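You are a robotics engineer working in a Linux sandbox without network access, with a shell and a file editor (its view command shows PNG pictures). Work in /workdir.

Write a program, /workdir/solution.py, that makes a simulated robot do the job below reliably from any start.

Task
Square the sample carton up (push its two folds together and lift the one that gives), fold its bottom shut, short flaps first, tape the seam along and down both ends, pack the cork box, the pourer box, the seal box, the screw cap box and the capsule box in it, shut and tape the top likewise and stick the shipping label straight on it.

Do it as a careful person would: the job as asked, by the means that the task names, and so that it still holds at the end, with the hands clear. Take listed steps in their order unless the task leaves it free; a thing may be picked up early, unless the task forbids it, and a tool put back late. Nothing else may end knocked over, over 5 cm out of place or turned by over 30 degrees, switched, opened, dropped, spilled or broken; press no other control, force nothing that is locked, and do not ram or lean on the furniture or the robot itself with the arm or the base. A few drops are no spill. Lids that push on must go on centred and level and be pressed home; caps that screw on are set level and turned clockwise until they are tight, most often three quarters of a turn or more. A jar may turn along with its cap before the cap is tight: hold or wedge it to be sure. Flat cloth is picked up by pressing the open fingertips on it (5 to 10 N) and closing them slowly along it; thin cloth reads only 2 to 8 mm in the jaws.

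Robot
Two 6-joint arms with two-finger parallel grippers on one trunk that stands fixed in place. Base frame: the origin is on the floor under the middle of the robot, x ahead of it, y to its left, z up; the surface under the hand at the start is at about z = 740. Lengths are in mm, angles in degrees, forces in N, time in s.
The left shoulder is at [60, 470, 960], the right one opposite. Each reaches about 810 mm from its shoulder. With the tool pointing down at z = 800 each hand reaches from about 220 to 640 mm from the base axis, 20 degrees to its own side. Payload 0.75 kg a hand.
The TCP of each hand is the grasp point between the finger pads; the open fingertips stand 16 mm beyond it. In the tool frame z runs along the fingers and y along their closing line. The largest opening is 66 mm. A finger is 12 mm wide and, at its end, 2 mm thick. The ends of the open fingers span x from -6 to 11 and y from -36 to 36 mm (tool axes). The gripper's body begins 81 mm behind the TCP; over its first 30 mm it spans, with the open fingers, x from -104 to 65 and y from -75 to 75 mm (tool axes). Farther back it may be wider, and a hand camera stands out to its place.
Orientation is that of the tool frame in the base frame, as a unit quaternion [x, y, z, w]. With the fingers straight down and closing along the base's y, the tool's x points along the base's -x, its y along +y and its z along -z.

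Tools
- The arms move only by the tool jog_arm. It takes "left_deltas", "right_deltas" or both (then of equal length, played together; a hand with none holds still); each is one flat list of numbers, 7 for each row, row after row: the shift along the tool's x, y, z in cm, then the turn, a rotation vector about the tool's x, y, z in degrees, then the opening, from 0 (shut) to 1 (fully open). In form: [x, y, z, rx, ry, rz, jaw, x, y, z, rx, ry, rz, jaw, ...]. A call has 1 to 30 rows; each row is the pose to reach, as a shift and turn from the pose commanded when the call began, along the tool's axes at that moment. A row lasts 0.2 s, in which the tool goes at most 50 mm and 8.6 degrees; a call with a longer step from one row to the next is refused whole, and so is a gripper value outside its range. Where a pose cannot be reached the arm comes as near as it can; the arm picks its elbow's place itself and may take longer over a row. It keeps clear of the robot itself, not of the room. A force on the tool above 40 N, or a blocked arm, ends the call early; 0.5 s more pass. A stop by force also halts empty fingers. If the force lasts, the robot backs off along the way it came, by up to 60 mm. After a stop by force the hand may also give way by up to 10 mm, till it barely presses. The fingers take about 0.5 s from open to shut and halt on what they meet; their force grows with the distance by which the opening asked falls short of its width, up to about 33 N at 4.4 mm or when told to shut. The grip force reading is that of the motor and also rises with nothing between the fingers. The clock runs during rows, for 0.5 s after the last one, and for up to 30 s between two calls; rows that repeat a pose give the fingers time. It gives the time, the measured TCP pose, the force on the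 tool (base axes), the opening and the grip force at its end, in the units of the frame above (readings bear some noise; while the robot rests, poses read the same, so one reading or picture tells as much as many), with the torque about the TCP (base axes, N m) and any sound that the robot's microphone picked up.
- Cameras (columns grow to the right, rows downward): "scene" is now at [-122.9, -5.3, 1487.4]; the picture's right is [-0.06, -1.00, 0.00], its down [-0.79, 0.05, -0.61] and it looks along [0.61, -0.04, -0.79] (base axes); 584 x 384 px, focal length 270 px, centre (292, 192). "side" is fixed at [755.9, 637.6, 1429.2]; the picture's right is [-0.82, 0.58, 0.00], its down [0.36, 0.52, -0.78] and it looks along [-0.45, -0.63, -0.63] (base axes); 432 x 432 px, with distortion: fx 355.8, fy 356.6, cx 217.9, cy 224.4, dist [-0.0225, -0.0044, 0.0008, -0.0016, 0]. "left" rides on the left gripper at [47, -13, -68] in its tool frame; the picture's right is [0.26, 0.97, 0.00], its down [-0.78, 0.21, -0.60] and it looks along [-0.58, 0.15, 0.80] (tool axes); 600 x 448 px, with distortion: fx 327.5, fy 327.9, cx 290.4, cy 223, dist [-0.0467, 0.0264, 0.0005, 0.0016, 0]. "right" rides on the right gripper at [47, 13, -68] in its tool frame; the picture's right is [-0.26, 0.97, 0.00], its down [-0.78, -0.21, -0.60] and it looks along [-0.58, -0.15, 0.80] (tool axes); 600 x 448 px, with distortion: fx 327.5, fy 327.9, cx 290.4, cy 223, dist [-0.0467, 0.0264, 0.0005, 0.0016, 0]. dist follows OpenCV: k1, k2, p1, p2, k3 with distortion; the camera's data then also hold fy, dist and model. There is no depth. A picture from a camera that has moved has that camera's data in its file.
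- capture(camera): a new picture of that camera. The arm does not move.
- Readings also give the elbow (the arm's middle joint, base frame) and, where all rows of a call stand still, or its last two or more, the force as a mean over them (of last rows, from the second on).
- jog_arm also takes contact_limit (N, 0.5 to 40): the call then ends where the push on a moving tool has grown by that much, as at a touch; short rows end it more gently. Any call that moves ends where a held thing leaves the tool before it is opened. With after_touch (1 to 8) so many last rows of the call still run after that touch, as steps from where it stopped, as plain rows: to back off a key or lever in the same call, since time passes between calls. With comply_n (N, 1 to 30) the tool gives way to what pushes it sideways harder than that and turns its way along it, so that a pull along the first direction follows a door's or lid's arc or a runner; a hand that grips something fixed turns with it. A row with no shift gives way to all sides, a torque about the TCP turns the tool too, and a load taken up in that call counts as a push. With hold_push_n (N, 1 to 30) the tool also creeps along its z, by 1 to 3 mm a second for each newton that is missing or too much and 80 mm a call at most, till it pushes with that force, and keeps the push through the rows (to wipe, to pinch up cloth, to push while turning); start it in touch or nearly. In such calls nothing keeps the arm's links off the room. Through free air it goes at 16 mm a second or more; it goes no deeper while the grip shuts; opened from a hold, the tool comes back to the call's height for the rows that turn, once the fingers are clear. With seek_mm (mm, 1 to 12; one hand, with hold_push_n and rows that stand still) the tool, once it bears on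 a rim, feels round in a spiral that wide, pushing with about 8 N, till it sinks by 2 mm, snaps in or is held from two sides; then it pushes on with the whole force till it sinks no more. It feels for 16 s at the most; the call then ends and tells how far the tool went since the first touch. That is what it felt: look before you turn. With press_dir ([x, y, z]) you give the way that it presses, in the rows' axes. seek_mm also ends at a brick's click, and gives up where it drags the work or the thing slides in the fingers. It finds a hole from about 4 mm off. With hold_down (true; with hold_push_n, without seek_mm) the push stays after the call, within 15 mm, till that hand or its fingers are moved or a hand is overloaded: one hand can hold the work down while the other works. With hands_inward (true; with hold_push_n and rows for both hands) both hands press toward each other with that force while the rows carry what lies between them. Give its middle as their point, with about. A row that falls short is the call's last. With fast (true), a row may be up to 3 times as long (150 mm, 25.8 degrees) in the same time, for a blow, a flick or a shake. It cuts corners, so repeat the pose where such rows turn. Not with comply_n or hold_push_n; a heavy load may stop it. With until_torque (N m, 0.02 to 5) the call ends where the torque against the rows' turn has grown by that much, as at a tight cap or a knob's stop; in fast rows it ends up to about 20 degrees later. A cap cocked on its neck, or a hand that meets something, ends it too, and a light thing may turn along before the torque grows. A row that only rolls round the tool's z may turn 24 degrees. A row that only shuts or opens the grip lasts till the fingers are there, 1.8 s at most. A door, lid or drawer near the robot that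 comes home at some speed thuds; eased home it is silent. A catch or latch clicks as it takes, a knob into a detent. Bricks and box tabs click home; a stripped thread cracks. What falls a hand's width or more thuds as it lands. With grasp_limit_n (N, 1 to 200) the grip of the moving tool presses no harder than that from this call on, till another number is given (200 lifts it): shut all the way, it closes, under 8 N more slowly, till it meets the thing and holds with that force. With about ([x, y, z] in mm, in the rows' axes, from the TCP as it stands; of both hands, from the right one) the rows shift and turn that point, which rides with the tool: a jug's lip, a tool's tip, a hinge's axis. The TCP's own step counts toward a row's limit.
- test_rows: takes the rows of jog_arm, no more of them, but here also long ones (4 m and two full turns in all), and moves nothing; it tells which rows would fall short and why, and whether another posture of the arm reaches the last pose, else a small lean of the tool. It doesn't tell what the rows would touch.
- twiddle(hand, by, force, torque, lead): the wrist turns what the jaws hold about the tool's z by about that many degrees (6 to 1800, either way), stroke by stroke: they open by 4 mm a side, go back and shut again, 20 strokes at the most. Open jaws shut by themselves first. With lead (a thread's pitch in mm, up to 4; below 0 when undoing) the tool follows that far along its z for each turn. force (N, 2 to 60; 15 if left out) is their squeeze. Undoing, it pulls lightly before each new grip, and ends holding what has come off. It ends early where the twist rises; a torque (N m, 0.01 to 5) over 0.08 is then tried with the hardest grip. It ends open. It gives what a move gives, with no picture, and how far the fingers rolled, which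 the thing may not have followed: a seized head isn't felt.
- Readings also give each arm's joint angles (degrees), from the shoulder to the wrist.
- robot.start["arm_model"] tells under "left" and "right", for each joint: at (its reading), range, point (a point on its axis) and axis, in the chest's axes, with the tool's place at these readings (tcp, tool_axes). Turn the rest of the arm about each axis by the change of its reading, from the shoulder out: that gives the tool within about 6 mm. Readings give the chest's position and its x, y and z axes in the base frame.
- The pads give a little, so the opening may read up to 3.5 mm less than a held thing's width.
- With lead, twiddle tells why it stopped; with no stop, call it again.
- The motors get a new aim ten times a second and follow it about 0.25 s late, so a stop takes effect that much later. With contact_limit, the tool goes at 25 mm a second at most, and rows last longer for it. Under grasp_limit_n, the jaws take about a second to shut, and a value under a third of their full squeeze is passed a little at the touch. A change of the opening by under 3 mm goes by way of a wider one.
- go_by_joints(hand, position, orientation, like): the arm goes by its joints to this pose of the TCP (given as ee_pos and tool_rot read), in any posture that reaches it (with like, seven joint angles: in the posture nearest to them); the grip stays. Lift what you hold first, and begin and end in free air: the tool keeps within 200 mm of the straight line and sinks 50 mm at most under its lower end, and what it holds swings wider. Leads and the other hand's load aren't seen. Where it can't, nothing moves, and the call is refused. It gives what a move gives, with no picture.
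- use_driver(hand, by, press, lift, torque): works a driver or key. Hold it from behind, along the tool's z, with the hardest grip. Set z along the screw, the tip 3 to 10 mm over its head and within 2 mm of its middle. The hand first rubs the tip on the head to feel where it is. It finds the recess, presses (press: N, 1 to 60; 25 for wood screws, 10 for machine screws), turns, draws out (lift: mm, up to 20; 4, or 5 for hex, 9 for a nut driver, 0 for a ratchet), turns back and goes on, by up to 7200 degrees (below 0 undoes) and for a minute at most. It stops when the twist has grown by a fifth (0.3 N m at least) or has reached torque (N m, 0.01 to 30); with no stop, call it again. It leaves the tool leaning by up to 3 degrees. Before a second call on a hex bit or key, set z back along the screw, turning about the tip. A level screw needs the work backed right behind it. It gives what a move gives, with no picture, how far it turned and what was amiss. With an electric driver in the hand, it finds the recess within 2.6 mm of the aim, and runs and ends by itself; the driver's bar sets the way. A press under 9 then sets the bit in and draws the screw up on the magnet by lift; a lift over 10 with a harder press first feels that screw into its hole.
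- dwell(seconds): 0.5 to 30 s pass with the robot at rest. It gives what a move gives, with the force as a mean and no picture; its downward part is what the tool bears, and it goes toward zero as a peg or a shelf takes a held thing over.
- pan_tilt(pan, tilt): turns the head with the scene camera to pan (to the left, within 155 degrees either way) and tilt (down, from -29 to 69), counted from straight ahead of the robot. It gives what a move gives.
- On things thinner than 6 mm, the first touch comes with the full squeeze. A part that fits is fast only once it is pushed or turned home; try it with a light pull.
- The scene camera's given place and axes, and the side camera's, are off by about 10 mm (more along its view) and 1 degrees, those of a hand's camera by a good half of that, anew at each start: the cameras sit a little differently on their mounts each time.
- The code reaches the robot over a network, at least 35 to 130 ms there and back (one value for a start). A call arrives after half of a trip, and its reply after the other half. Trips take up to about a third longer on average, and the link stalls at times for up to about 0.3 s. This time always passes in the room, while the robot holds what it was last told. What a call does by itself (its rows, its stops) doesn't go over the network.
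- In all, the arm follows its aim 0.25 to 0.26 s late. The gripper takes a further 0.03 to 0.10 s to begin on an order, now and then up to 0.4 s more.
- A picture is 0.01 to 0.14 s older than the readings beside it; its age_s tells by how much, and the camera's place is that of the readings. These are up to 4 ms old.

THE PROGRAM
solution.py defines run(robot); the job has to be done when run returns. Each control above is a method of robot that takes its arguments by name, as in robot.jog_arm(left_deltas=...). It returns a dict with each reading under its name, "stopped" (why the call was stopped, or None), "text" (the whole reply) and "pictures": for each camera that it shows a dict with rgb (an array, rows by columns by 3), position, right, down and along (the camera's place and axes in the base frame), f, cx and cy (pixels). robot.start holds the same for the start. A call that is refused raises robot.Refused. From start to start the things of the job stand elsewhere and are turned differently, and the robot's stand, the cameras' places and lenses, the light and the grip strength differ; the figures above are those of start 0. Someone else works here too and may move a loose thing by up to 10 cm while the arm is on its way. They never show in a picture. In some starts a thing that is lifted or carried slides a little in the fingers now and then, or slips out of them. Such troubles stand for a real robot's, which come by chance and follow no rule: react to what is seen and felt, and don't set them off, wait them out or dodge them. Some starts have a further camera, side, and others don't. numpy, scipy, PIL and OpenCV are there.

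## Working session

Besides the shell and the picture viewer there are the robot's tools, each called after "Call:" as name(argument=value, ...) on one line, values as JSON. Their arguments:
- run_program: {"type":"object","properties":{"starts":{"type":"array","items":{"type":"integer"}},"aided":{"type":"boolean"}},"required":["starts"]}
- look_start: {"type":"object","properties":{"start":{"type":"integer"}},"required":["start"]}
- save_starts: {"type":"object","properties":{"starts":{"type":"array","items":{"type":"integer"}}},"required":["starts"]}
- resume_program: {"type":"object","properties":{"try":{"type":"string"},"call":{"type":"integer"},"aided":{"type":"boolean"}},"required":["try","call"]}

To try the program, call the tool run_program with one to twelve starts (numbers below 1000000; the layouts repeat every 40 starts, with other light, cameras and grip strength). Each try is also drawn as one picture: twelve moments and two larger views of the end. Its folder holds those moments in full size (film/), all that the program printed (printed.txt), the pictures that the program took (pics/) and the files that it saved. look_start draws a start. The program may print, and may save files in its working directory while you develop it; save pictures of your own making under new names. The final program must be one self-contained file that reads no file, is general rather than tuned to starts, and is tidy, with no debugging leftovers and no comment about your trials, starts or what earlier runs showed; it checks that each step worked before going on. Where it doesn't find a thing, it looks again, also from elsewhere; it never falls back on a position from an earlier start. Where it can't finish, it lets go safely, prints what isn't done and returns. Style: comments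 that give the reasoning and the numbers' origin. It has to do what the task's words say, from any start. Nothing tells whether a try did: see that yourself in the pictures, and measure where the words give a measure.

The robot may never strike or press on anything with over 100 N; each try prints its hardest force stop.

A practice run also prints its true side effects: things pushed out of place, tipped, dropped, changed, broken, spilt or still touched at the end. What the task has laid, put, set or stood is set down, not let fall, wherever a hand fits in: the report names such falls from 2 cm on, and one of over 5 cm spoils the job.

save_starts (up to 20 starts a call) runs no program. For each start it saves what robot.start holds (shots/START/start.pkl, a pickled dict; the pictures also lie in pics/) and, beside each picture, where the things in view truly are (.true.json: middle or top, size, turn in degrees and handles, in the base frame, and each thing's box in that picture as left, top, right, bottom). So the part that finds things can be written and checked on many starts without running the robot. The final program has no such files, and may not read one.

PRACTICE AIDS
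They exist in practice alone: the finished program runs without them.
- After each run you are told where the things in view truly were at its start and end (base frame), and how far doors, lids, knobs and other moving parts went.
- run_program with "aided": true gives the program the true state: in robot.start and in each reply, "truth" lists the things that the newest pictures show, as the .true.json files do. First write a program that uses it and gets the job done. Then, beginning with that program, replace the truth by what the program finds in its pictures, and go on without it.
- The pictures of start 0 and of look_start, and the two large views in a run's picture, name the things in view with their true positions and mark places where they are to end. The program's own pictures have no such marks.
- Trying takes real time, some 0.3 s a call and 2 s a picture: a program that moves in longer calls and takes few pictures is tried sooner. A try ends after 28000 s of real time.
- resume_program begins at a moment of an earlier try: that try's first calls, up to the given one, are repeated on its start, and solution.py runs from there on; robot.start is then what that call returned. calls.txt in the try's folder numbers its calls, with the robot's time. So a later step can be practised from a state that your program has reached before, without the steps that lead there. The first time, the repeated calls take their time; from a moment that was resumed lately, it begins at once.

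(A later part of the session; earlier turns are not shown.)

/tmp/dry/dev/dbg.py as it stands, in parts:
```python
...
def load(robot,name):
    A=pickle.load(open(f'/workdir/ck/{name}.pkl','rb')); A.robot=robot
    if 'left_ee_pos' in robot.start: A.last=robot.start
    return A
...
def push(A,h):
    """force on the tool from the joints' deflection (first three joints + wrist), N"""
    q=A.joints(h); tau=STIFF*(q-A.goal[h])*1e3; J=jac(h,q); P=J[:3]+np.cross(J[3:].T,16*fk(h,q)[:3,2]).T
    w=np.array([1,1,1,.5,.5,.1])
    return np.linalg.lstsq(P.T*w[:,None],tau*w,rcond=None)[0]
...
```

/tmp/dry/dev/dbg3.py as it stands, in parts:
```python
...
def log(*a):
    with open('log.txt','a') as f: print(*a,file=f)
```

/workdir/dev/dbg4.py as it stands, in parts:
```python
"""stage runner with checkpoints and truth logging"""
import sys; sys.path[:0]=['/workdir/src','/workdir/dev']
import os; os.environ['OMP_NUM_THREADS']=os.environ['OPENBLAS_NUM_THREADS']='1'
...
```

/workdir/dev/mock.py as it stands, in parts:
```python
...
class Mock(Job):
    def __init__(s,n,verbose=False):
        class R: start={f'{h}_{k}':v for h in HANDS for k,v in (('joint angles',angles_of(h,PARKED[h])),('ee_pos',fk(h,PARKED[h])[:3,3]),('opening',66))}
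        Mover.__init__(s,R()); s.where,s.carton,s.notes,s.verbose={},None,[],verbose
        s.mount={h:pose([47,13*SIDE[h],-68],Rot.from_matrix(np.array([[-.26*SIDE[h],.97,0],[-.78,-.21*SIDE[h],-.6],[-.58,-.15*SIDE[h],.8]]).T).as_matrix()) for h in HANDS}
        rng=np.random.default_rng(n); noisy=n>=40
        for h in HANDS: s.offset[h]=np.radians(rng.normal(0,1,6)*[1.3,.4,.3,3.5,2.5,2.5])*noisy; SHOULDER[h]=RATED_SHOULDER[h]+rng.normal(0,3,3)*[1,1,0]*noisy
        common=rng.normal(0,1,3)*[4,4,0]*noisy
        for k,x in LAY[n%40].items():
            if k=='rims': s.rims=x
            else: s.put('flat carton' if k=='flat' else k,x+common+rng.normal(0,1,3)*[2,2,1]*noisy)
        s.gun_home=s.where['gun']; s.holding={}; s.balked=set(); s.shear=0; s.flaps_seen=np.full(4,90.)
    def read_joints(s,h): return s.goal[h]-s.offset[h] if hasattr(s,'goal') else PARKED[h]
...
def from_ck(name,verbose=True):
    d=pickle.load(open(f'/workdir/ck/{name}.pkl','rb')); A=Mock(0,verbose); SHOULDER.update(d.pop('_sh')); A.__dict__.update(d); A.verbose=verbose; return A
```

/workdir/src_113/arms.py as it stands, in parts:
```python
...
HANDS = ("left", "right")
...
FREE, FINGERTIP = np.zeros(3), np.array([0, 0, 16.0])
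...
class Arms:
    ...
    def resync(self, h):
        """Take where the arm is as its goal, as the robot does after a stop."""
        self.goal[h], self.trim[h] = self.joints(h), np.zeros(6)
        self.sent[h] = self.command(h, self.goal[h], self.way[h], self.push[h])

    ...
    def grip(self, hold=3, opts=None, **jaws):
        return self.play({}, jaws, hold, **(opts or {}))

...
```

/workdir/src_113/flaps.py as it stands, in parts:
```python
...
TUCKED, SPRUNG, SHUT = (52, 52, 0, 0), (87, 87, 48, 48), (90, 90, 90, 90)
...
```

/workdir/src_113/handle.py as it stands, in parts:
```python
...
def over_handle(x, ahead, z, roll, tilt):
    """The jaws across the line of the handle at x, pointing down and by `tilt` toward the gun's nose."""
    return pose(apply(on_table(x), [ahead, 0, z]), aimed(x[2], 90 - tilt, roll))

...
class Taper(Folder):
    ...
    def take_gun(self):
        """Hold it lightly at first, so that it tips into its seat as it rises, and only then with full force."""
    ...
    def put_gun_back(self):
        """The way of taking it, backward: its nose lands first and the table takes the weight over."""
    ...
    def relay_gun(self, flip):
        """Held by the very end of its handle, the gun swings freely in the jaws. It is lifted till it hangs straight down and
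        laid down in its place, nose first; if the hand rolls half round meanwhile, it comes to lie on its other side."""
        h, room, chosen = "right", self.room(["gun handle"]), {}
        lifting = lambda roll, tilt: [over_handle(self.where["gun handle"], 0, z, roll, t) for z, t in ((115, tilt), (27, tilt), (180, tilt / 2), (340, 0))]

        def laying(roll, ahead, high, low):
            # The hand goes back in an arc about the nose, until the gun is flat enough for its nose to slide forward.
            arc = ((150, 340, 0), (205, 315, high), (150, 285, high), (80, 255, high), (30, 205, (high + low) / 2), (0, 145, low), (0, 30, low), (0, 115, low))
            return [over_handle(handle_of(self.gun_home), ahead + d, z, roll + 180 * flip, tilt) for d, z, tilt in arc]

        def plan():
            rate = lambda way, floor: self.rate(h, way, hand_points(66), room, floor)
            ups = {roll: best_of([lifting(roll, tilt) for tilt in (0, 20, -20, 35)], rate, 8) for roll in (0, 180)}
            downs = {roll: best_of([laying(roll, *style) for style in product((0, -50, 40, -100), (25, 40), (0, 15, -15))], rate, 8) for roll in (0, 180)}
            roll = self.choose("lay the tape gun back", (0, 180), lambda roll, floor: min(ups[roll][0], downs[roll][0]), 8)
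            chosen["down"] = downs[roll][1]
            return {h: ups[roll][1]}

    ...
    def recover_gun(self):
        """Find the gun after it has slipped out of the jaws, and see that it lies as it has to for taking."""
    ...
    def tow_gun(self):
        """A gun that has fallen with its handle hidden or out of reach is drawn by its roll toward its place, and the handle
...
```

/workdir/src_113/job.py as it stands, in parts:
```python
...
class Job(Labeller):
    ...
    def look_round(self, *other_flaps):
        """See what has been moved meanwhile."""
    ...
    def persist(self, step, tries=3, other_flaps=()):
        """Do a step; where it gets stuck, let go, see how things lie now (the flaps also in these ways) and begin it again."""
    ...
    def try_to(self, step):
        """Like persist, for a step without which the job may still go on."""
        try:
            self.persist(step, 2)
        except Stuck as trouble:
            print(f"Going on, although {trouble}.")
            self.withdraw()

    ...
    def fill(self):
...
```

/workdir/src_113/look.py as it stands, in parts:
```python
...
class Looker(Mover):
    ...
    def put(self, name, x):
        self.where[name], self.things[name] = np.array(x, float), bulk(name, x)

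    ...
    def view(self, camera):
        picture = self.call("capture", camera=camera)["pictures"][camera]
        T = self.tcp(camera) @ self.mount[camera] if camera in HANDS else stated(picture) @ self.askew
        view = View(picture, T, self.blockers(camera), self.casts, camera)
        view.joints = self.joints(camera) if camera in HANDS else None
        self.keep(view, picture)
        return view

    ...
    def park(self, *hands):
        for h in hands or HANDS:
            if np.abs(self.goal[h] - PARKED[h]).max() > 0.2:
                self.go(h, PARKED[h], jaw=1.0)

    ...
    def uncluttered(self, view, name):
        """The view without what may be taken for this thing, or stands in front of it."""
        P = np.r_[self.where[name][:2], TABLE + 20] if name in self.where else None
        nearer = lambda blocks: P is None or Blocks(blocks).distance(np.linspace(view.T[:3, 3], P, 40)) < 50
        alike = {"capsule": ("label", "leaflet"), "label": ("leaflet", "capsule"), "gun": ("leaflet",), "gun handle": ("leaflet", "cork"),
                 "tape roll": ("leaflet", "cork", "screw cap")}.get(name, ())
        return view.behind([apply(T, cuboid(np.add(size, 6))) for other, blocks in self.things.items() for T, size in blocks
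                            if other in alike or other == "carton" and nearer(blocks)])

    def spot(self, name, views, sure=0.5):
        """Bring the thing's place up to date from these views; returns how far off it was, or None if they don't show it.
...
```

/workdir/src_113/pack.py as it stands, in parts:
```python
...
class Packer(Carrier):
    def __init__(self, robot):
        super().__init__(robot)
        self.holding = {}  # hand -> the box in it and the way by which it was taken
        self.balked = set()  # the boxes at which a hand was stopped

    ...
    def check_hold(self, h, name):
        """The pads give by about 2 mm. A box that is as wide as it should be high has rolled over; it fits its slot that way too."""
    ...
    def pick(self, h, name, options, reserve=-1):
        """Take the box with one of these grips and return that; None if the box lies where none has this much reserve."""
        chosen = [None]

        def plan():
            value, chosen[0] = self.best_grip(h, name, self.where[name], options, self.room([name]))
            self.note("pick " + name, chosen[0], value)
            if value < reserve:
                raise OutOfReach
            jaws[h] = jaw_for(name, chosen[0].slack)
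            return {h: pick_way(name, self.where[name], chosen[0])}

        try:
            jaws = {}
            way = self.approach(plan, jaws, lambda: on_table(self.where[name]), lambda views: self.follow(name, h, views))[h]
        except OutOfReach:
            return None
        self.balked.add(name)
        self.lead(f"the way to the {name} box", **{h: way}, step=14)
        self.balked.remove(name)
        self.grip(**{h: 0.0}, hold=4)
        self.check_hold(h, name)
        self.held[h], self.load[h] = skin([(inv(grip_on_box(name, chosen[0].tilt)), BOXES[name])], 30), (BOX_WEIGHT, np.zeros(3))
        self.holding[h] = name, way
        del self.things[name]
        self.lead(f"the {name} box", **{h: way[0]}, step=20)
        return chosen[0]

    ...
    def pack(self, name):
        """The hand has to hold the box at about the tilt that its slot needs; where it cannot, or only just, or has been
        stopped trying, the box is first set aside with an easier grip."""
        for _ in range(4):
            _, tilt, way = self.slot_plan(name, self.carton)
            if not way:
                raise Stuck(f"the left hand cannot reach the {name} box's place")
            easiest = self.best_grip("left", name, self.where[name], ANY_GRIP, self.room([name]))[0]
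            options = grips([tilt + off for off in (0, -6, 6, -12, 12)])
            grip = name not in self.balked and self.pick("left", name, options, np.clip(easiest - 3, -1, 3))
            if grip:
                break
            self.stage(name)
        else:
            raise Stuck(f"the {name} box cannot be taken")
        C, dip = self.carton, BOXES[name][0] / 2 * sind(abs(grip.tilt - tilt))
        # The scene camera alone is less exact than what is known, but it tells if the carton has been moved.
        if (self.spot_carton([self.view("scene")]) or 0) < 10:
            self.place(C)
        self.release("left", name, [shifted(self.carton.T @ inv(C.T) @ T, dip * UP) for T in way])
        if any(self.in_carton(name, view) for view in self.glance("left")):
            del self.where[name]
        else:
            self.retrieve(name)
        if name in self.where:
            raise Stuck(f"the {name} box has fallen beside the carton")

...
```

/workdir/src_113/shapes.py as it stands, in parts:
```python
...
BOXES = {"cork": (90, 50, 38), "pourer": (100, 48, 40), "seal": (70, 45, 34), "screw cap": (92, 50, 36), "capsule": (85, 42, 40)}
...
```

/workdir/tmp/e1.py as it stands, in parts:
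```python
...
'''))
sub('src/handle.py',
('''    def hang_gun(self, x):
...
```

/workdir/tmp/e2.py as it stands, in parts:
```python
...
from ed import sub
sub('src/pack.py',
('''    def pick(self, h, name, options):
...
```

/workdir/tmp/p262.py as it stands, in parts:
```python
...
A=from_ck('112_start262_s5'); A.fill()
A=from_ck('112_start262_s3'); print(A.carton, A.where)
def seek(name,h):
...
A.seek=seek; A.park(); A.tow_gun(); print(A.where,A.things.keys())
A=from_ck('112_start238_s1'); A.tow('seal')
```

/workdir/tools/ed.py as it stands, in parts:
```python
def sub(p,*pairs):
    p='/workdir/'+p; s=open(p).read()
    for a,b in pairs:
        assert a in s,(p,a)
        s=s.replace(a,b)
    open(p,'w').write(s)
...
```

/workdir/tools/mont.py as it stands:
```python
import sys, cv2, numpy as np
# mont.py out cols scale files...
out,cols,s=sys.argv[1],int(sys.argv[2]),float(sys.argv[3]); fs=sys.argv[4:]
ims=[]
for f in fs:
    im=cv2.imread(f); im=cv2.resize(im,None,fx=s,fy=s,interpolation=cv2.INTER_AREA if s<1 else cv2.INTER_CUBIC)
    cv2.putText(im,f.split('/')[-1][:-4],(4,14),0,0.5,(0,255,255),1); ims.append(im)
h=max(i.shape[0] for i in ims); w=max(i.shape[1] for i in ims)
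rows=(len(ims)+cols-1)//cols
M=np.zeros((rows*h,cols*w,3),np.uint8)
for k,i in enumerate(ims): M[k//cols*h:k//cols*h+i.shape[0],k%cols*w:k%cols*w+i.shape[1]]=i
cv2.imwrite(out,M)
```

View /workdir/tmp/a.png

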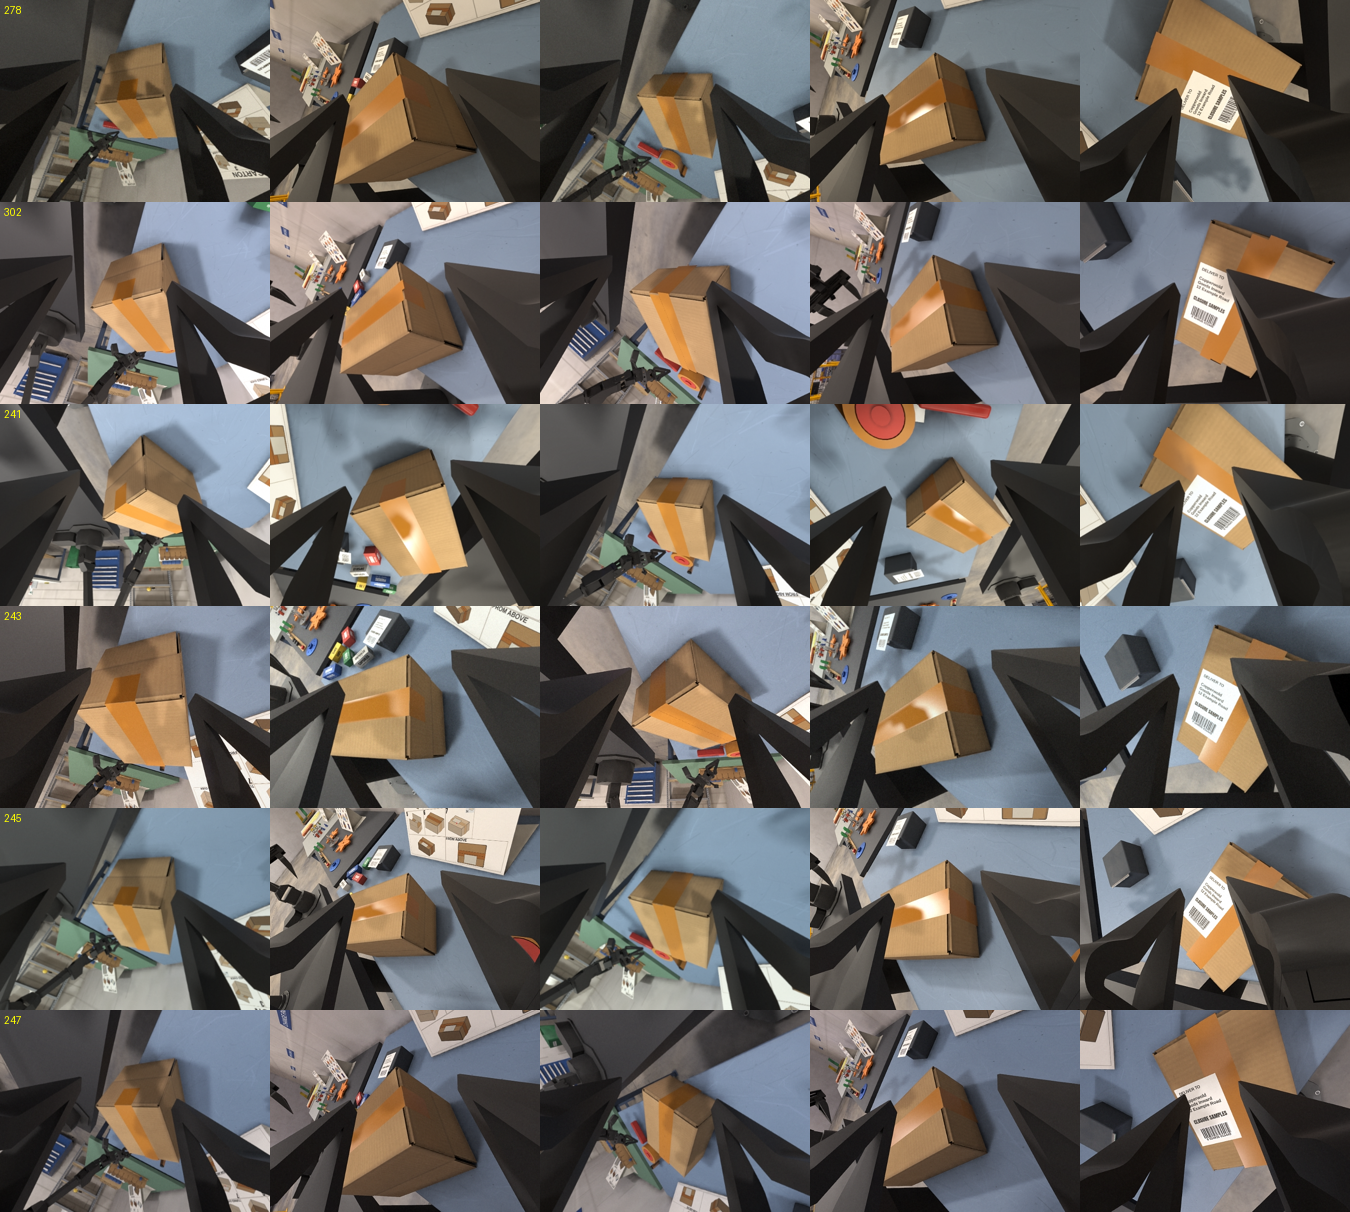

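View /workdir/tmp/b.png

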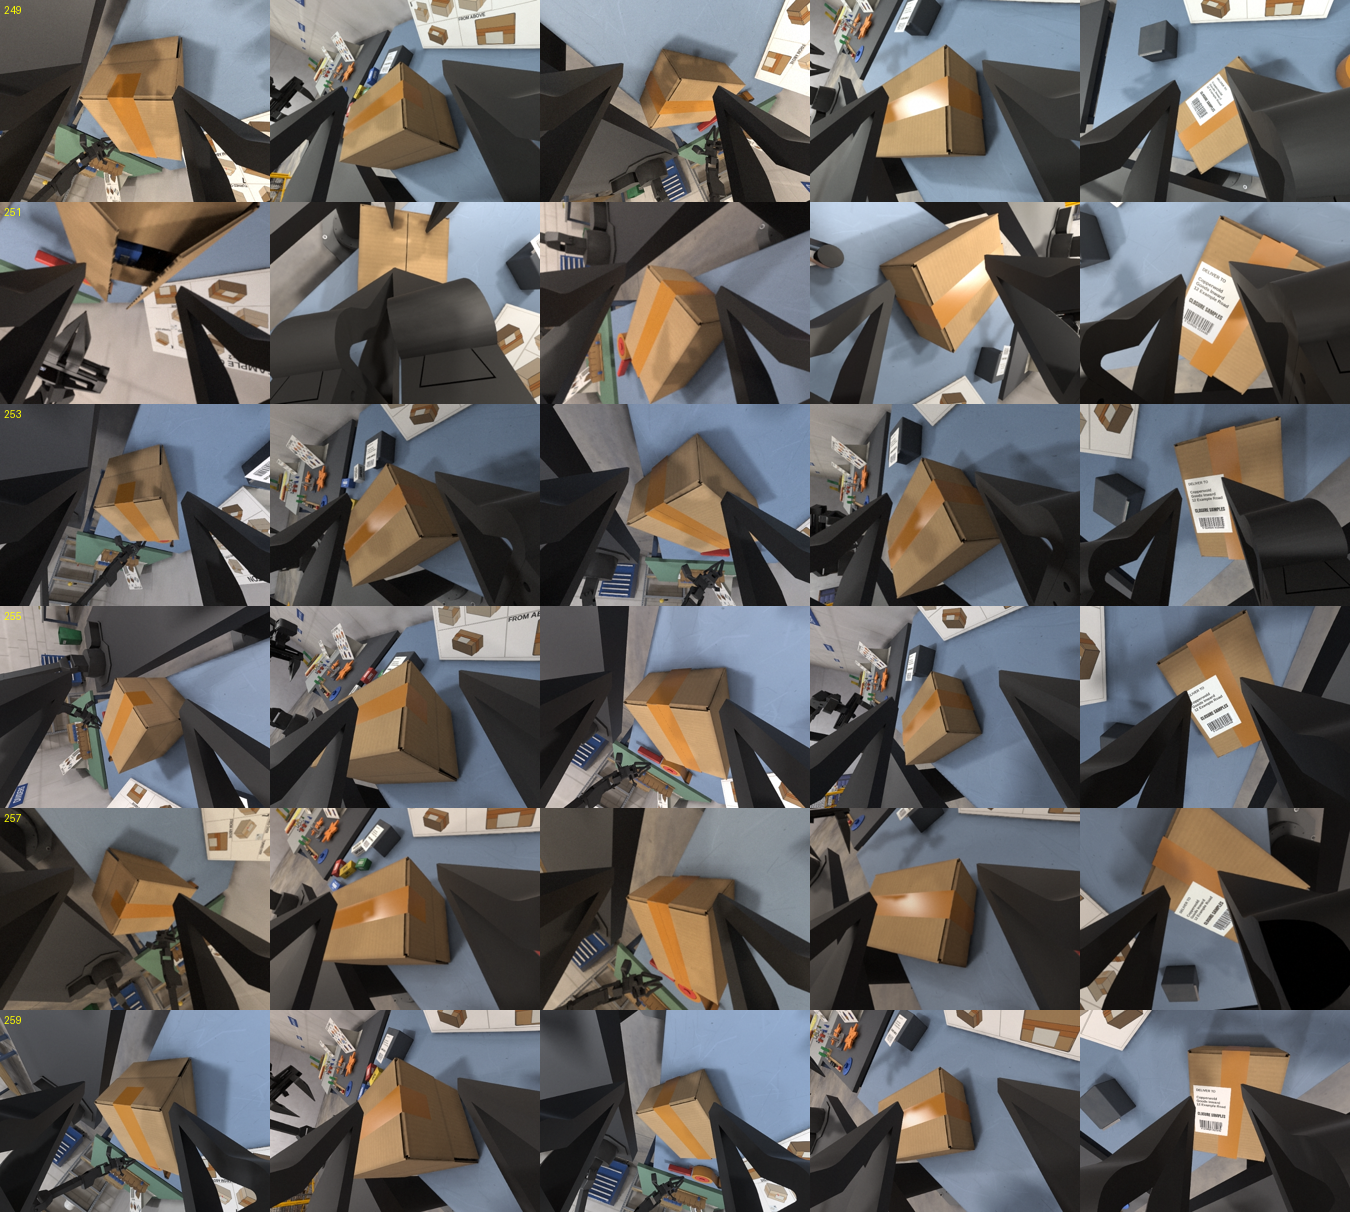

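```bash
cd /workdir; P=runs/113_start251/pics; python tools/mont.py tmp/a.png 2 0.8 $P/313_left.png $(ls $P/31[56]_right.png); grep -n "def load" -A22 dev/dbg*.py; sed -n 112,132p runs/111_start238/calls.txt | tr '\n' ';'
```

```text
dev/dbg.py:32:def load(robot,name):
dev/dbg.py-33-    A=pickle.load(open(f'/workdir/ck/{name}.pkl','rb')); A.robot=robot
dev/dbg.py-34-    if 'left_ee_pos' in robot.start: A.last=robot.start
dev/dbg.py-35-    return A
dev/dbg.py-36-def brief(A,tag,cam='scene',hands=HANDS):
dev/dbg.py-37-    r=shot(A,cam,tag)
dev/dbg.py-38-    print(A.calls,tag,*[f"{h[0]}e{(A.tcp(h)[:3,3]-A.want(h)[:3,3]).round().astype(int)}F{np.array(A.last[h+'_force']).round().astype(int)}".replace('  ',' ') for h in hands],truth(r))
dev/dbg.py-39-def carton(r):
dev/dbg.py-40-    for t in r['truth']:
dev/dbg.py-41-        if t['name']=='sample carton': return t
dev/dbg.py-42-def angle(r,names=('left wall','right wall')):
dev/dbg.py-43-    for t in r['truth']:
dev/dbg.py-44-        if t['name'] in ['sample carton '+n for n in names]: return t['now']
dev/dbg.py-45-
dev/dbg.py-46-def tip(p,R,y=0,x=0): return pose(np.array(p)-16*R[:,2]-y*R[:,1]-x*R[:,0],R)
dev/dbg.py-47-def clear(tag,T,op,plates,h=None):
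dev/dbg.py-48-    P=hand_points(T,op,False); d={k:box_distance(P,*b).min() for k,b in plates.items()}; k=min(d,key=d.get)
dev/dbg.py-49-    q=ik(h,T) if h else None
dev/dbg.py-50-    print(tag,k,round(d[k],1),'table',round(P[:,2].min()-740), None if q is None else (np.degrees(q).round(),round(margin(q))))
dev/dbg.py-51-def parts(truth): return {t['name'][14:] or 'front wall':t for t in truth if t['name'].startswith('sample carton')}
dev/dbg.py-52-def plates_of(truth):
dev/dbg.py-53-    p=parts(truth); y=None
dev/dbg.py-54-    th=[p[k]['now'] for k in ('left wall','right wall') if k in p]+[180-p[k]['now'] for k in ('back wall',) if k in p]; th=th[0]
--
dev/dbg2.py:20:def load(cls,robot,name):
dev/dbg2.py-21-    d=pickle.load(open(f'/workdir/ck/{name}.pkl','rb')); d=d if isinstance(d,dict) else d.__dict__
dev/dbg2.py-22-    st=robot.start
dev/dbg2.py-23-    if 'left_ee_pos' not in st: robot.start=d['last']
dev/dbg2.py-24-    A=cls(robot); SHOULDER.update(d.pop('_sh',{})); A.__dict__.update(d); A.robot=robot
dev/dbg2.py-25-    if 'left_ee_pos' in st: A.last=st
dev/dbg2.py-26-    return A
dev/dbg2.py-27-def push(A,h):
dev/dbg2.py-28-    q=A.joints(h); tau=STIFF*(q-A.goal[h])*1e3; J=jac(h,q); P=J[:3]+np.cross(J[3:].T,16*fk(h,q)[:3,2]).T
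dev/dbg2.py-29-    w=np.array([1,1,1,.5,.5,.1])
dev/dbg2.py-30-    return np.linalg.lstsq(P.T*w[:,None],tau*w,rcond=None)[0]
dev/dbg2.py-31-def tube(wall,flaps):
dev/dbg2.py-32-    t=np.radians(wall); side=173*np.array([np.cos(t),0,np.sin(t)]); A,B=np.array([-122.,0,0]),np.array([122.,0,0]); out={}
dev/dbg2.py-33-    for name,a,b in (("front",A,B),("right",B,B+side),("back",B+side,A+side),("left",A+side,A)):
dev/dbg2.py-34-        x=unit(b-a); W=pose((a+b)/2,np.column_stack([x,[0,1,0],np.cross(x,[0,1,0])])); half=50.5 if name in('front','back') else 47.
dev/dbg2.py-35-        out[name+' wall']=W[:3,3]
dev/dbg2.py-36-        for end,s in (("top",1),("bottom",-1)):
dev/dbg2.py-37-            out[f'{name} {end} flap']=(W@pose([0,s*half,0],rx(s*np.radians(flaps.get(f'{name} {end} flap',0))))@pose([0,s*43,0]))[:3,3]
dev/dbg2.py-38-    return out
dev/dbg2.py-39-def parts(truth): return {t['name'][14:] or 'front wall':t for t in truth if t['name'].startswith('sample carton') and 'centre' in t}
dev/dbg2.py-40-def true_frame(truth):
dev/dbg2.py-41-    """frame of the tube's middle: x from left to right wall, y toward the top, z front to back"""
dev/dbg2.py-42-    p=parts(truth); th=([p[k]['now'] for k in ('left wall','right wall') if k in p]+[180-p[k]['now'] for k in ('back wall',) if k in p]+[90])[0]
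112 223.5 s capture;113 234.9 s jog_arm;114 237.4 s jog_arm;115 237.5 s capture;116 237.6 s capture;117 239.7 s jog_arm;118 239.8 s capture;119 239.8 s capture;120 241.9 s jog_arm;121 242.9 s jog_arm;122 242.9 s capture;123 243.0 s capture;124 244.9 s jog_arm;125 246.7 s jog_arm;126 249.1 s jog_arm;127 253.2 s jog_arm;128 254.6 s jog_arm;129 261.3 s jog_arm;130 263.7 s jog_arm;131 263.8 s capture;132 274.9 s jog_arm;
```

View /workdir/tmp/a.png

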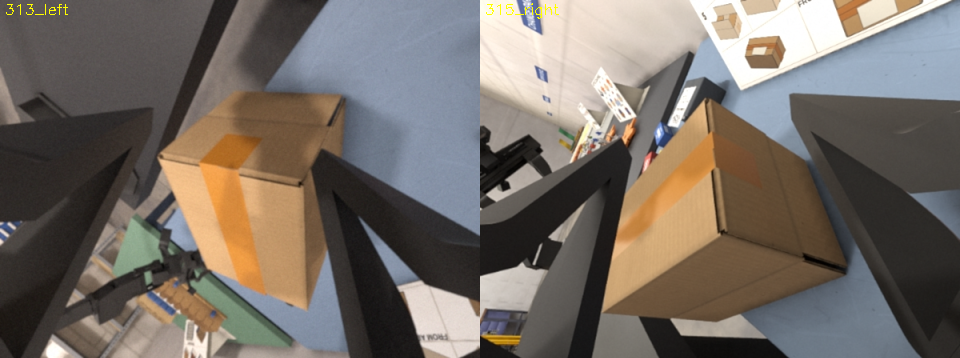

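```bash
cd /workdir; grep -n "def resync" -A6 src/arms.py; cat > solution.py <<'E'
import sys,os; sys.path.insert(0,'/workdir/dev')
from dbg4 import *
def run(robot):
    gun='262' in os.getcwd()
    A=load(L,robot,'112_start262_s3' if gun else '112_start238_s1'); A.watching=(); A.stage_name='x'
    for h in HANDS:
        A.push[h]=FREE; A.resync(h); A.jaw[h]=1.0
    try:
        if gun:
            del A.things['gun']
            A.look_round(SHUT,SPRUNG)
            A.try_to(A.regain_gun)
            print('gun' in A.things, A.where.get('gun'))
            if 'gun' in A.things:
                A.take_gun(); A.put_gun_back(); A.park(); print(A.where['gun'],A.gun_home)
        else:
            v=[A.view('scene')]
            for n in ('cork','pourer','screw cap'):
                A.where.pop(n); A.things.pop(n); A.spot(n,v,0.3)
            A.look_round()
            A.persist(A.make_room,4); A.park(); print(A.where,BOXES)
    except Exception as e:
        log(traceback.format_exc()); print('FAILED',repr(e))
E
python -m py_compile solution.py
```

```text
127:    def resync(self, h):
128-        """Take where the arm is as its goal, as the robot does after a stop."""
129-        self.goal[h], self.trim[h] = self.joints(h), np.zeros(6)
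130-        self.sent[h] = self.command(h, self.goal[h], self.way[h], self.push[h])
131-
132-    def report(self, reply):
133-        extra = [l for l in reply["text"].split("\n") if not l.startswith(("t:", "left_", "left joints", "right_", "right joints", "chest", "head", "stops so", "stopped in"))]
```

Call:
resume_program(try="111_start262", call=300)

```text
start 262: the program ran to its end; ended at 663 s after 72 calls; force stops 0; side effects: none; picture: runs/114_start262/film.png
truly, at the start (base frame, mm): sample carton middle [494.0, -156.0, 742.0], turned -85.0 degrees; cork box middle [380.0, 78.0, 759.0], turned 98.0 degrees; sample carton inside top [450.0, -160.0, 828.0], turned -85.0 degrees; pourer box middle [449.0, 311.0, 760.0], turned 148.0 degrees; seal box middle [546.0, 113.0, 757.0], turned -178.0 degrees; screw cap box middle [423.0, 198.0, 758.0], turned -174.0 degrees; capsule box middle [638.0, 231.0, 760.0], turned 51.0 degrees; shipping label middle [660.0, 101.0, 815.0], turned -93.0 degrees; sample carton left bottom flap middle [401.0, -129.0, 749.0], turned to 0.0 degrees (shut 90.0, open 0.0); sample carton front bottom flap middle [401.0, -164.0, 742.0], turned to 0.0 degrees (shut 90.0, open 0.0); sample carton left wall middle [491.0, -121.0, 749.0], turned to 2.0 degrees (shut 90.0, open 0.0); sample carton back bottom flap middle [416.0, -333.0, 752.0], turned to 0.0 degrees (shut 90.0, open 0.0); sample carton left top flap middle [581.0, -113.0, 749.0], turned to 0.0 degrees (shut 90.0, open 0.0); sample carton front top flap middle [588.0, -147.0, 742.0], turned to 0.0 degrees (shut 90.0, open 0.0); sample carton back wall middle [509.0, -325.0, 752.0], turned to 178.0 degrees (shut 90.0, open 0.0); sample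 carton right bottom flap middle [423.0, -368.0, 745.0], turned to -0.0 degrees (shut 90.0, open 0.0)
truly, at the end (base frame, mm): sample carton middle [334.0, -247.0, 876.0], turned -49.0 degrees; cork box middle [522.0, 385.0, 759.0], turned 30.0 degrees; sample carton inside top [400.0, -190.0, 921.0], turned -49.0 degrees; pourer box middle [449.0, 311.0, 760.0], turned 148.0 degrees; seal box middle [546.0, 113.0, 757.0], turned -178.0 degrees; screw cap box middle [362.0, 401.0, 758.0], turned 179.0 degrees; capsule box middle [338.0, 302.0, 760.0], turned 90.0 degrees; shipping label middle [660.0, 101.0, 815.0], turned -93.0 degrees; red tape gun middle [531.0, -536.0, 769.0], turned 179.0 degrees
truly, parts that move: sample carton left bottom flap turns from 90 (shut) to 0 (open) degrees: 0 at the start, 0 to 109.7 on the way, 87.7 at the end; sample carton front bottom flap turns from 90 (shut) to 0 (open) degrees: 0 at the start, 0 to 90.3 on the way, 52.4 at the end; sample carton left wall turns from 90 (shut) to 0 (open) degrees: 2 at the start, 2 to 128.6 on the way, 89.7 at the end; sample carton back bottom flap turns from 90 (shut) to 0 (open) degrees: 0 at the start, -0.8 to 90.3 on the way, 52.4 at the end; sample carton left top flap turns from 90 (shut) to 0 (open) degrees: 0 at the start, 0 to 0 on the way, 0 at the end; sample carton front top flap turns from 90 (shut) to 0 (open) degrees: 0 at the start, -0.3 to 0.6 on the way, 0.3 at the end; sample carton back wall turns from 90 (shut) to 0 (open) degrees: 178 at the start, 51.4 to 178 on the way, 90.3 at the end; sample carton right bottom flap turns from 90 (shut) to 0 (open) degrees: -0 at the start, -0 to 104.9 on the way, 87.7 at the end
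Trying again, as there is no way to lay the tape gun back.
Going on, although there is no way to lay the tape gun back.
False [ 389.68 -488.63 -180.52]
```

Call:
resume_program(try="111_start238", call=130)

```text
start 238: the program ran to its end; ended at 446 s after 87 calls; force stops 0; side effects: none; picture: runs/115_start238/film.png
truly, at the start (base frame, mm): sample carton middle [445.0, -165.0, 742.0], turned -90.0 degrees; cork box middle [319.0, 45.0, 759.0], turned -118.0 degrees; sample carton inside top [400.0, -165.0, 828.0], turned -90.0 degrees; pourer box middle [420.0, 50.0, 760.0], turned -93.0 degrees; seal box middle [511.0, -3.0, 757.0], turned 23.0 degrees; screw cap box middle [340.0, 197.0, 758.0], turned 104.0 degrees; capsule box middle [542.0, 197.0, 760.0], turned -106.0 degrees; shipping label middle [605.0, 60.0, 815.0], turned -90.0 degrees; sample carton left bottom flap middle [355.0, -130.0, 749.0], turned to 0.0 degrees (shut 90.0, open 0.0); sample carton front bottom flap middle [351.0, -165.0, 742.0], turned to 0.0 degrees (shut 90.0, open 0.0); sample carton left wall middle [445.0, -130.0, 749.0], turned to 2.0 degrees (shut 90.0, open 0.0); sample carton back bottom flap middle [351.0, -335.0, 752.0], turned to 0.0 degrees (shut 90.0, open 0.0); sample carton back wall middle [445.0, -335.0, 752.0], turned to 178.0 degrees (shut 90.0, open 0.0); sample carton left top flap middle [535.0, -130.0, 749.0], turned to 0.0 degrees (shut 90.0, open 0.0); label feeder middle [631.0, 60.0, 777.0], turned -90.0 degrees; sample carton right bottom flap middle [355.0, -370.0, 745.0], turned to -0.0 degrees (shut 90.0, open 0.0)
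truly, at the end (base frame, mm): sample carton middle [382.0, -104.0, 742.0], turned -90.0 degrees; cork box middle [519.0, 336.0, 759.0], turned -150.0 degrees; sample carton inside top [338.0, -105.0, 828.0], turned -90.0 degrees; pourer box middle [300.0, 336.0, 760.0], turned -91.0 degrees; seal box middle [403.0, 272.0, 762.0], turned 178.0 degrees; screw cap box middle [401.0, 356.0, 758.0], turned 0.0 degrees; capsule box middle [542.0, 197.0, 760.0], turned -106.0 degrees; shipping label middle [605.0, 60.0, 815.0], turned -90.0 degrees; clamp disc middle [375.0, 765.0, 750.0], turned -90.0 degrees; red tape gun middle [474.0, -606.0, 769.0], turned 10.0 degrees
truly, parts that move: sample carton left bottom flap turns from 90 (shut) to 0 (open) degrees: 0 at the start, 0 to 0 on the way, 0 at the end; sample carton front bottom flap turns from 90 (shut) to 0 (open) degrees: 0 at the start, 0 to 0.1 on the way, 0.1 at the end; sample carton left wall turns from 90 (shut) to 0 (open) degrees: 2 at the start, 2 to 2 on the way, 2 at the end; sample carton back bottom flap turns from 90 (shut) to 0 (open) degrees: 0 at the start, 0 to 0 on the way, 0 at the end; sample carton back wall turns from 90 (shut) to 0 (open) degrees: 178 at the start, 178 to 178 on the way, 178 at the end; sample carton left top flap turns from 90 (shut) to 0 (open) degrees: 0 at the start, 0 to 0 on the way, 0 at the end; sample carton right bottom flap turns from 90 (shut) to 0 (open) degrees: -0 at the start, -0 to -0 on the way, 0 at the end; sample carton front top flap turns from 90 (shut) to 0 (open) degrees: 0 at the start, 0 to 0 on the way, 0 at the end
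Trying again, as the seal box has rolled over.
Trying again, as the seal box is not in the jaws.
Trying again, as the seal box is not in the jaws.
{'flat carton': array([ 381.01, -103.59,  -89.13]), 'leaflet': array([ 718.86, -261.69,    0.1 ]), 'label': array([604.49,  65.07,   0.5 ]), 'gun': array([ 623.33, -631.54,    9.78]), 'capsule': array([541.4 , 203.23,  73.99]), 'cork': array([518.02, 343.04,  30.51]), 'pourer': array([297.2 , 341.98,  88.92]), 'screw cap': array([398.7 , 364.57,   2.11]), 'seal': array([403.93, 274.65,  -1.8 ])} {'cork': (90, 50, 38), 'pourer': (100, 48, 40), 'seal': (70, 34, 45), 'screw cap': (92, 50, 36), 'capsule': (85, 42, 40)}
```

```bash
cd /workdir; cp final_113.py solution.py; ls -dt runs/* | head -3; for d in $(ls -dt runs/* | head -2); do echo $d; cut -c1-170 $d/log.txt | head -80; done
```

```text
runs/115_start238
runs/114_start262
runs/113_start257
runs/115_start238
58 v0 spot cork [518. 343.  30.] 100.0
58 v0 spot pourer [306. 345. 104.] 43.8
58 v0 spot screw cap [399. 365.   2.] 100.0
59 v1 spot gun [ 623. -631.   10.] 87.7
59 v1 spot label [605.  65.   1.] 100.0
59 v1 spot cork [518. 343.  30.] 100.0
59 v1 spot pourer [298. 342.  90.] 71.9
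59 v1 spot seal [514.   2.  15.] 72.2
59 v1 spot screw cap [399. 365.   2.] 96.4
59 v1 spot capsule [542. 203.  74.] 100.0
59 v1 spot flat carton [ 445. -162.  -90.] 100.0
59 v1 square the carton [ 380. -100.  -90.] 10.7
59 v1 pick seal Grip(end=1, tilt=-42, lean=0, slack=17) 5.4
65 v3 spot seal [506.   7.  23.] 44.9
68 v5 spot seal [512.  -2.  23.] 50.6
68 v5 pick seal Grip(end=1, tilt=-30, lean=0, slack=10) 6.1
72 v7 spot seal [505.   7.  23.] 50.6
74 v7 trouble the seal box has rolled over None
80 v8 spot gun [ 623. -631.   10.] 87.7
80 v8 spot label [605.  65.   0.] 100.0
80 v8 spot cork [518. 343.  30.] 100.0
80 v8 spot pourer [298. 342.  89.] 75.0
80 v8 spot seal [510.   8.  23.] 88.9
80 v8 spot screw cap [399. 365.   2.] 100.0
80 v8 spot capsule [541. 203.  74.] 100.0
80 v8 spot flat carton [ 445. -162.  -90.] 100.0
80 v8 square the carton [ 380. -100.  -90.] 10.7
80 v8 pick seal Grip(end=1, tilt=-42, lean=22, slack=20) 7.1
87 v10 spot seal [508.  10.  24.] 100.0
89 v10 trouble the seal box is not in the jaws None
95 v11 spot gun [ 623. -631.   10.] 87.7
95 v11 spot label [605.  65.   1.] 100.0
95 v11 spot cork [518. 343.  30.] 100.0
95 v11 spot pourer [297. 342.  89.] 75.0
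95 v11 spot seal [512.   3.  22.] 88.9
95 v11 spot screw cap [399. 364.   2.] 100.0
95 v11 spot capsule [541. 203.  74.] 100.0
95 v11 spot flat carton [ 445. -162.  -90.] 100.0
95 v11 square the carton [ 380. -100.  -90.] 10.7
95 v11 pick seal Grip(end=1, tilt=-42, lean=22, slack=20) 7.1
102 v13 spot seal [509.   5.  24.] 100.0
104 v13 trouble the seal box is not in the jaws None
110 v14 spot gun [ 623. -632.   10.] 87.7
110 v14 spot label [604.  65.   0.] 100.0
110 v14 spot cork [518. 343.  31.] 100.0
110 v14 spot pourer [297. 342.  89.] 75.0
110 v14 spot seal [513.  -0.  22.] 88.9
110 v14 spot screw cap [399. 365.   2.] 96.4
110 v14 spot capsule [541. 203.  74.] 100.0
110 v14 spot flat carton [ 446. -162.  -90.] 100.0
110 v14 square the carton [ 380. -100.  -90.] 10.7
110 v14 pick seal Grip(end=1, tilt=-30, lean=22, slack=20) 5.9
115 v16 spot seal [511.   2.  21.] 100.0
118 v16 set the seal box aside ((400, 280, 0), Grip(end=0, tilt=-30, lean=0, slack=8)) 21.0
122   watch over lF[0.3,-0.0,0.1][-1,0,0] rF[1.1,-1.1,-0.7][-1,1,1]
123   watch down lF[-1.3,0.5,-1.0][3,-1,2] rF[1.1,-1.1,-0.7][-1,1,1]
127 v18 spot seal [404. 275.  -2.] 93.8
127 v18 drag the carton (0, -35, 0, 65, 0) 13.5
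127 v18 drag the carton (0, 0, -25, 50, 180) 16.4
135 v21 spot flat carton [ 443. -163.  -90.] 80.5
139 v24 spot flat carton [ 381. -104.  -89.] 68.0
runs/114_start262
307 v0 spot label [655.  97.  -3.] 100.0
307 v0 spot cork [519. 379.  30.] 95.5
307 v0 spot pourer [448. 306. 147.] 79.2
307 v0 spot seal [545. 109.   4.] 100.0
307 v0 spot screw cap [361. 398.   2.] 87.5
307 v0 spot capsule [336. 299.  90.] 87.5
307 v0 carton [ 401.2 -194.8  -49.     0.7   87.    87.    48.7   51. ] 92.7
307 v0 carton [ 401.9 -195.3  -48.9    0.6   90.    90.    89.8   90.4] 89.2
308 v1 spot gun handle [ 725. -520.   90.] None
311 v3 spot gun handle [ 485. -465.   60.] None
314 v5 spot gun handle [ 735. -125.    0.] None
317 v7 spot gun handle [ 615. -515.   78.] None
320 v9 spot gun handle [ 380. -785.  270.] None
323 v11 spot gun handle [715. -85.  12.] None
326 v13 spot gun handle [740. -70.   0.] None
333 v15 spot tape roll [ 657. -359.    2.] 74.0
333 v15 draw the tape gun nearer (array([-165.89, -192.58]), (25, 55, 0)) 24.8
337 v17 spot tape roll [ 658. -360.    2.] 83.6
341 v18 spot gun handle [ 687. -528.  180.] 68.8
344 v20 spot gun [ 387. -487. -181.] 85.0
344 v20 hub 1.0 None
344 v20 lay the tape gun back 0 -71.5
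344 v20 trouble there is no way to lay the tape gun back None
349 v21 spot label [655.  96.  -3.] 100.0
349 v21 spot cork [519. 379.  30.] 95.5
349 v21 spot pourer [448. 306. 147.] 79.2
349 v21 spot seal [545. 109.   4.] 100.0
349 v21 spot screw cap [361. 398.   2.] 87.5
349 v21 spot capsule [336. 300.  90.] 87.5
349 v21 carton [ 400.6 -194.3  -48.8    1.1   87.    87.    50.4   50. ] 95.8
350 v22 spot gun handle [ 683. -528.  181.] 81.2
353 v24 spot gun [ 388. -486. -180.] 87.9
353 v24 hub 1.0 None
353 v24 lay the tape gun back 0 -71.0
360 v26 spot tape roll [ 490. -549.    1.] 72.6
360 v26 draw the tape gun nearer (array([ 1.28, -1.78]), (-25, 55, 0)) 14.8
366 v28 spot tape roll [ 488. -547.    3.] 87.0
369 v29 spot gun handle [ 684. -528.  182.] 81.2
372 v31 spot gun [ 390. -489. -181.] 84.3
372 v31 hub 1.0 None
372 v31 lay the tape gun back 0 -71.2
```

```bash
cd /workdir; export OMP_NUM_THREADS=1 OPENBLAS_NUM_THREADS=1; cat > tmp/e3.py <<'E'
import sys; sys.path.insert(0,'tools')
from ed import sub
sub('src/pack.py',
('''self.balked = set()  # the boxes at which a hand was stopped''','''self.balked = {}  # box -> the grips with which a hand was stopped or got no hold of it'''),
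('''        chosen = [None]

''','''        chosen, options = [None], [grip for grip in options if grip not in self.balked.get(name, ())]

'''),
('''        self.balked.add(name)
''','''        self.balked.setdefault(name, []).append(chosen[0])
'''),
('''        self.balked.remove(name)
        self.grip(**{h: 0.0}, hold=4)
        self.check_hold(h, name)
''','''        self.grip(**{h: 0.0}, hold=4)
        self.check_hold(h, name)
        del self.balked[name]
'''),
('''or only just, or has been
        stopped trying, the box''','''or only just, or has tried in
        vain, the box'''))
sub('src/handle.py',
('''        lifting = lambda roll, tilt: [over_handle(self.where["gun handle"], 0, z, roll, t) for z, t in ((115, tilt), (27, tilt), (180, tilt / 2), (340, 0))]

''','''
        def lifting(roll, arched, tilt):
            # Straight up; or, where the handle lies too far out for that, in an arc about the nose.
            rise = ((0, 115, tilt), (40, 190, tilt), (110, 260, tilt), (190, 340, 0)) if arched else ((0, 180, tilt / 2), (0, 340, 0))
            return [over_handle(self.where["gun handle"], ahead, z, roll, t) for ahead, z, t in ((0, 115, tilt), (0, 27, tilt), *rise)]

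'''),
('''[lifting(roll, tilt) for tilt in (0, 20, -20, 35)]''','''[lifting(roll, *style) for style in product((False, True), (0, 20, -20, 35, -35))]'''))
E
python tmp/e3.py; sed -i 's/s.balked=set()/s.balked={}/' dev/mock.py; cat > tmp/p262.py <<'E'
import sys; sys.path[:0]=['/workdir/dev']
from mock import *
for x in ([685,-528,181],[720,-480,200],[660,-650,150],[450,-560,0]):
    A=from_ck('112_start262_s3'); del A.things['gun']; A.park(); A.put('gun handle',x)
    try: A.relay_gun(False)
    except Stuck as e: print(e)
A=from_ck('112_start262_s5',False); A.balked={}; A.fill(); print(A.balked,A.where.keys())
E
time python tmp/p262.py; cat > solution.py <<'E'
import sys,os; sys.path.insert(0,'/workdir/dev')
from dbg4 import *
def run(robot):
    A=load(L,robot,'112_start262_s3'); A.watching=(); A.stage_name='x'; A.balked={}
    for h in HANDS:
        A.push[h]=FREE; A.resync(h); A.jaw[h]=1.0
    try:
        del A.things['gun']
        A.look_round(SHUT,SPRUNG)
        A.tow_gun(); A.recover_gun()
        print('gun' in A.things, A.where.get('gun'),A.gun_home)
    except Exception as e:
        log(traceback.format_exc()); print('FAILED',repr(e))
E
```

```text
   lay the tape gun back 180 5.9
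   lay the tape gun back 0 -1.2
   lay the tape gun back 0 8.6
   lay the tape gun back 0 8.0
{} dict_keys(['leaflet', 'label', 'gun'])
real	0m16.220s
user	0m15.648s
sys	0m0.139s
```

Call:
resume_program(try="111_start262", call=300)

```text
start 262: the program ran to its end; ended at 649 s after 49 calls; force stops 0; side effects: none; picture: runs/116_start262/film.png
truly, at the start (base frame, mm): sample carton middle [494.0, -156.0, 742.0], turned -85.0 degrees; cork box middle [380.0, 78.0, 759.0], turned 98.0 degrees; sample carton inside top [450.0, -160.0, 828.0], turned -85.0 degrees; pourer box middle [449.0, 311.0, 760.0], turned 148.0 degrees; seal box middle [546.0, 113.0, 757.0], turned -178.0 degrees; screw cap box middle [423.0, 198.0, 758.0], turned -174.0 degrees; capsule box middle [638.0, 231.0, 760.0], turned 51.0 degrees; shipping label middle [660.0, 101.0, 815.0], turned -93.0 degrees; sample carton left bottom flap middle [401.0, -129.0, 749.0], turned to 0.0 degrees (shut 90.0, open 0.0); sample carton front bottom flap middle [401.0, -164.0, 742.0], turned to 0.0 degrees (shut 90.0, open 0.0); sample carton left wall middle [491.0, -121.0, 749.0], turned to 2.0 degrees (shut 90.0, open 0.0); sample carton back bottom flap middle [416.0, -333.0, 752.0], turned to 0.0 degrees (shut 90.0, open 0.0); sample carton left top flap middle [581.0, -113.0, 749.0], turned to 0.0 degrees (shut 90.0, open 0.0); sample carton front top flap middle [588.0, -147.0, 742.0], turned to 0.0 degrees (shut 90.0, open 0.0); sample carton back wall middle [509.0, -325.0, 752.0], turned to 178.0 degrees (shut 90.0, open 0.0); sample carton right bottom flap middle [423.0, -368.0, 745.0], turned to -0.0 degrees (shut 90.0, open 0.0)
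truly, at the end (base frame, mm): sample carton middle [334.0, -247.0, 876.0], turned -49.0 degrees; cork box middle [522.0, 385.0, 759.0], turned 30.0 degrees; pourer box middle [449.0, 311.0, 760.0], turned 148.0 degrees; seal box middle [546.0, 113.0, 757.0], turned -178.0 degrees; screw cap box middle [362.0, 401.0, 758.0], turned 179.0 degrees; capsule box middle [338.0, 302.0, 760.0], turned 90.0 degrees; shipping label middle [660.0, 101.0, 815.0], turned -93.0 degrees; red tape gun middle [459.0, -534.0, 769.0], turned -3.0 degrees; sample carton right wall middle [480.0, -283.0, 876.0], turned to 89.7 degrees (shut 90.0, open 0.0); sample carton right bottom flap middle [451.0, -250.0, 925.0], turned to 87.7 degrees (shut 90.0, open 0.0); sample carton front bottom flap middle [360.0, -225.0, 953.0], turned to 52.4 degrees (shut 90.0, open 0.0); sample carton right top flap middle [480.0, -284.0, 787.0], turned to -0.6 degrees (shut 90.0, open 0.0); sample carton front top flap middle [334.0, -247.0, 783.0], turned to 0.3 degrees (shut 90.0, open 0.0); sample carton back bottom flap middle [440.0, -157.0, 953.0], turned to 52.4 degrees (shut 90.0, open 0.0); sample carton left bottom flap middle [349.0, -131.0, 925.0], turned to 87.7 degrees (shut 90.0, open 0.0); sample carton back wall middle [466.0, -134.0, 876.0], turned to 90.3 degrees (shut 90.0, open 0.0)
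truly, parts that move: sample carton left bottom flap turns from 90 (shut) to 0 (open) degrees: 0 at the start, 0 to 87.7 on the way, 87.7 at the end; sample carton front bottom flap turns from 90 (shut) to 0 (open) degrees: 0 at the start, 0 to 52.4 on the way, 52.4 at the end; sample carton left wall turns from 90 (shut) to 0 (open) degrees: 2 at the start, 2 to 2 on the way, 2 at the end; sample carton back bottom flap turns from 90 (shut) to 0 (open) degrees: 0 at the start, 0 to 52.4 on the way, 52.4 at the end; sample carton left top flap turns from 90 (shut) to 0 (open) degrees: 0 at the start, 0 to 0 on the way, 0 at the end; sample carton front top flap turns from 90 (shut) to 0 (open) degrees: 0 at the start, 0 to 0.3 on the way, 0.3 at the end; sample carton back wall turns from 90 (shut) to 0 (open) degrees: 178 at the start, 90.3 to 178 on the way, 90.3 at the end; sample carton right bottom flap turns from 90 (shut) to 0 (open) degrees: -0 at the start, -0 to 87.7 on the way, 87.7 at the end
True [ 595.71 -596.86   -2.89] [ 690.71 -587.53   -0.66]
```

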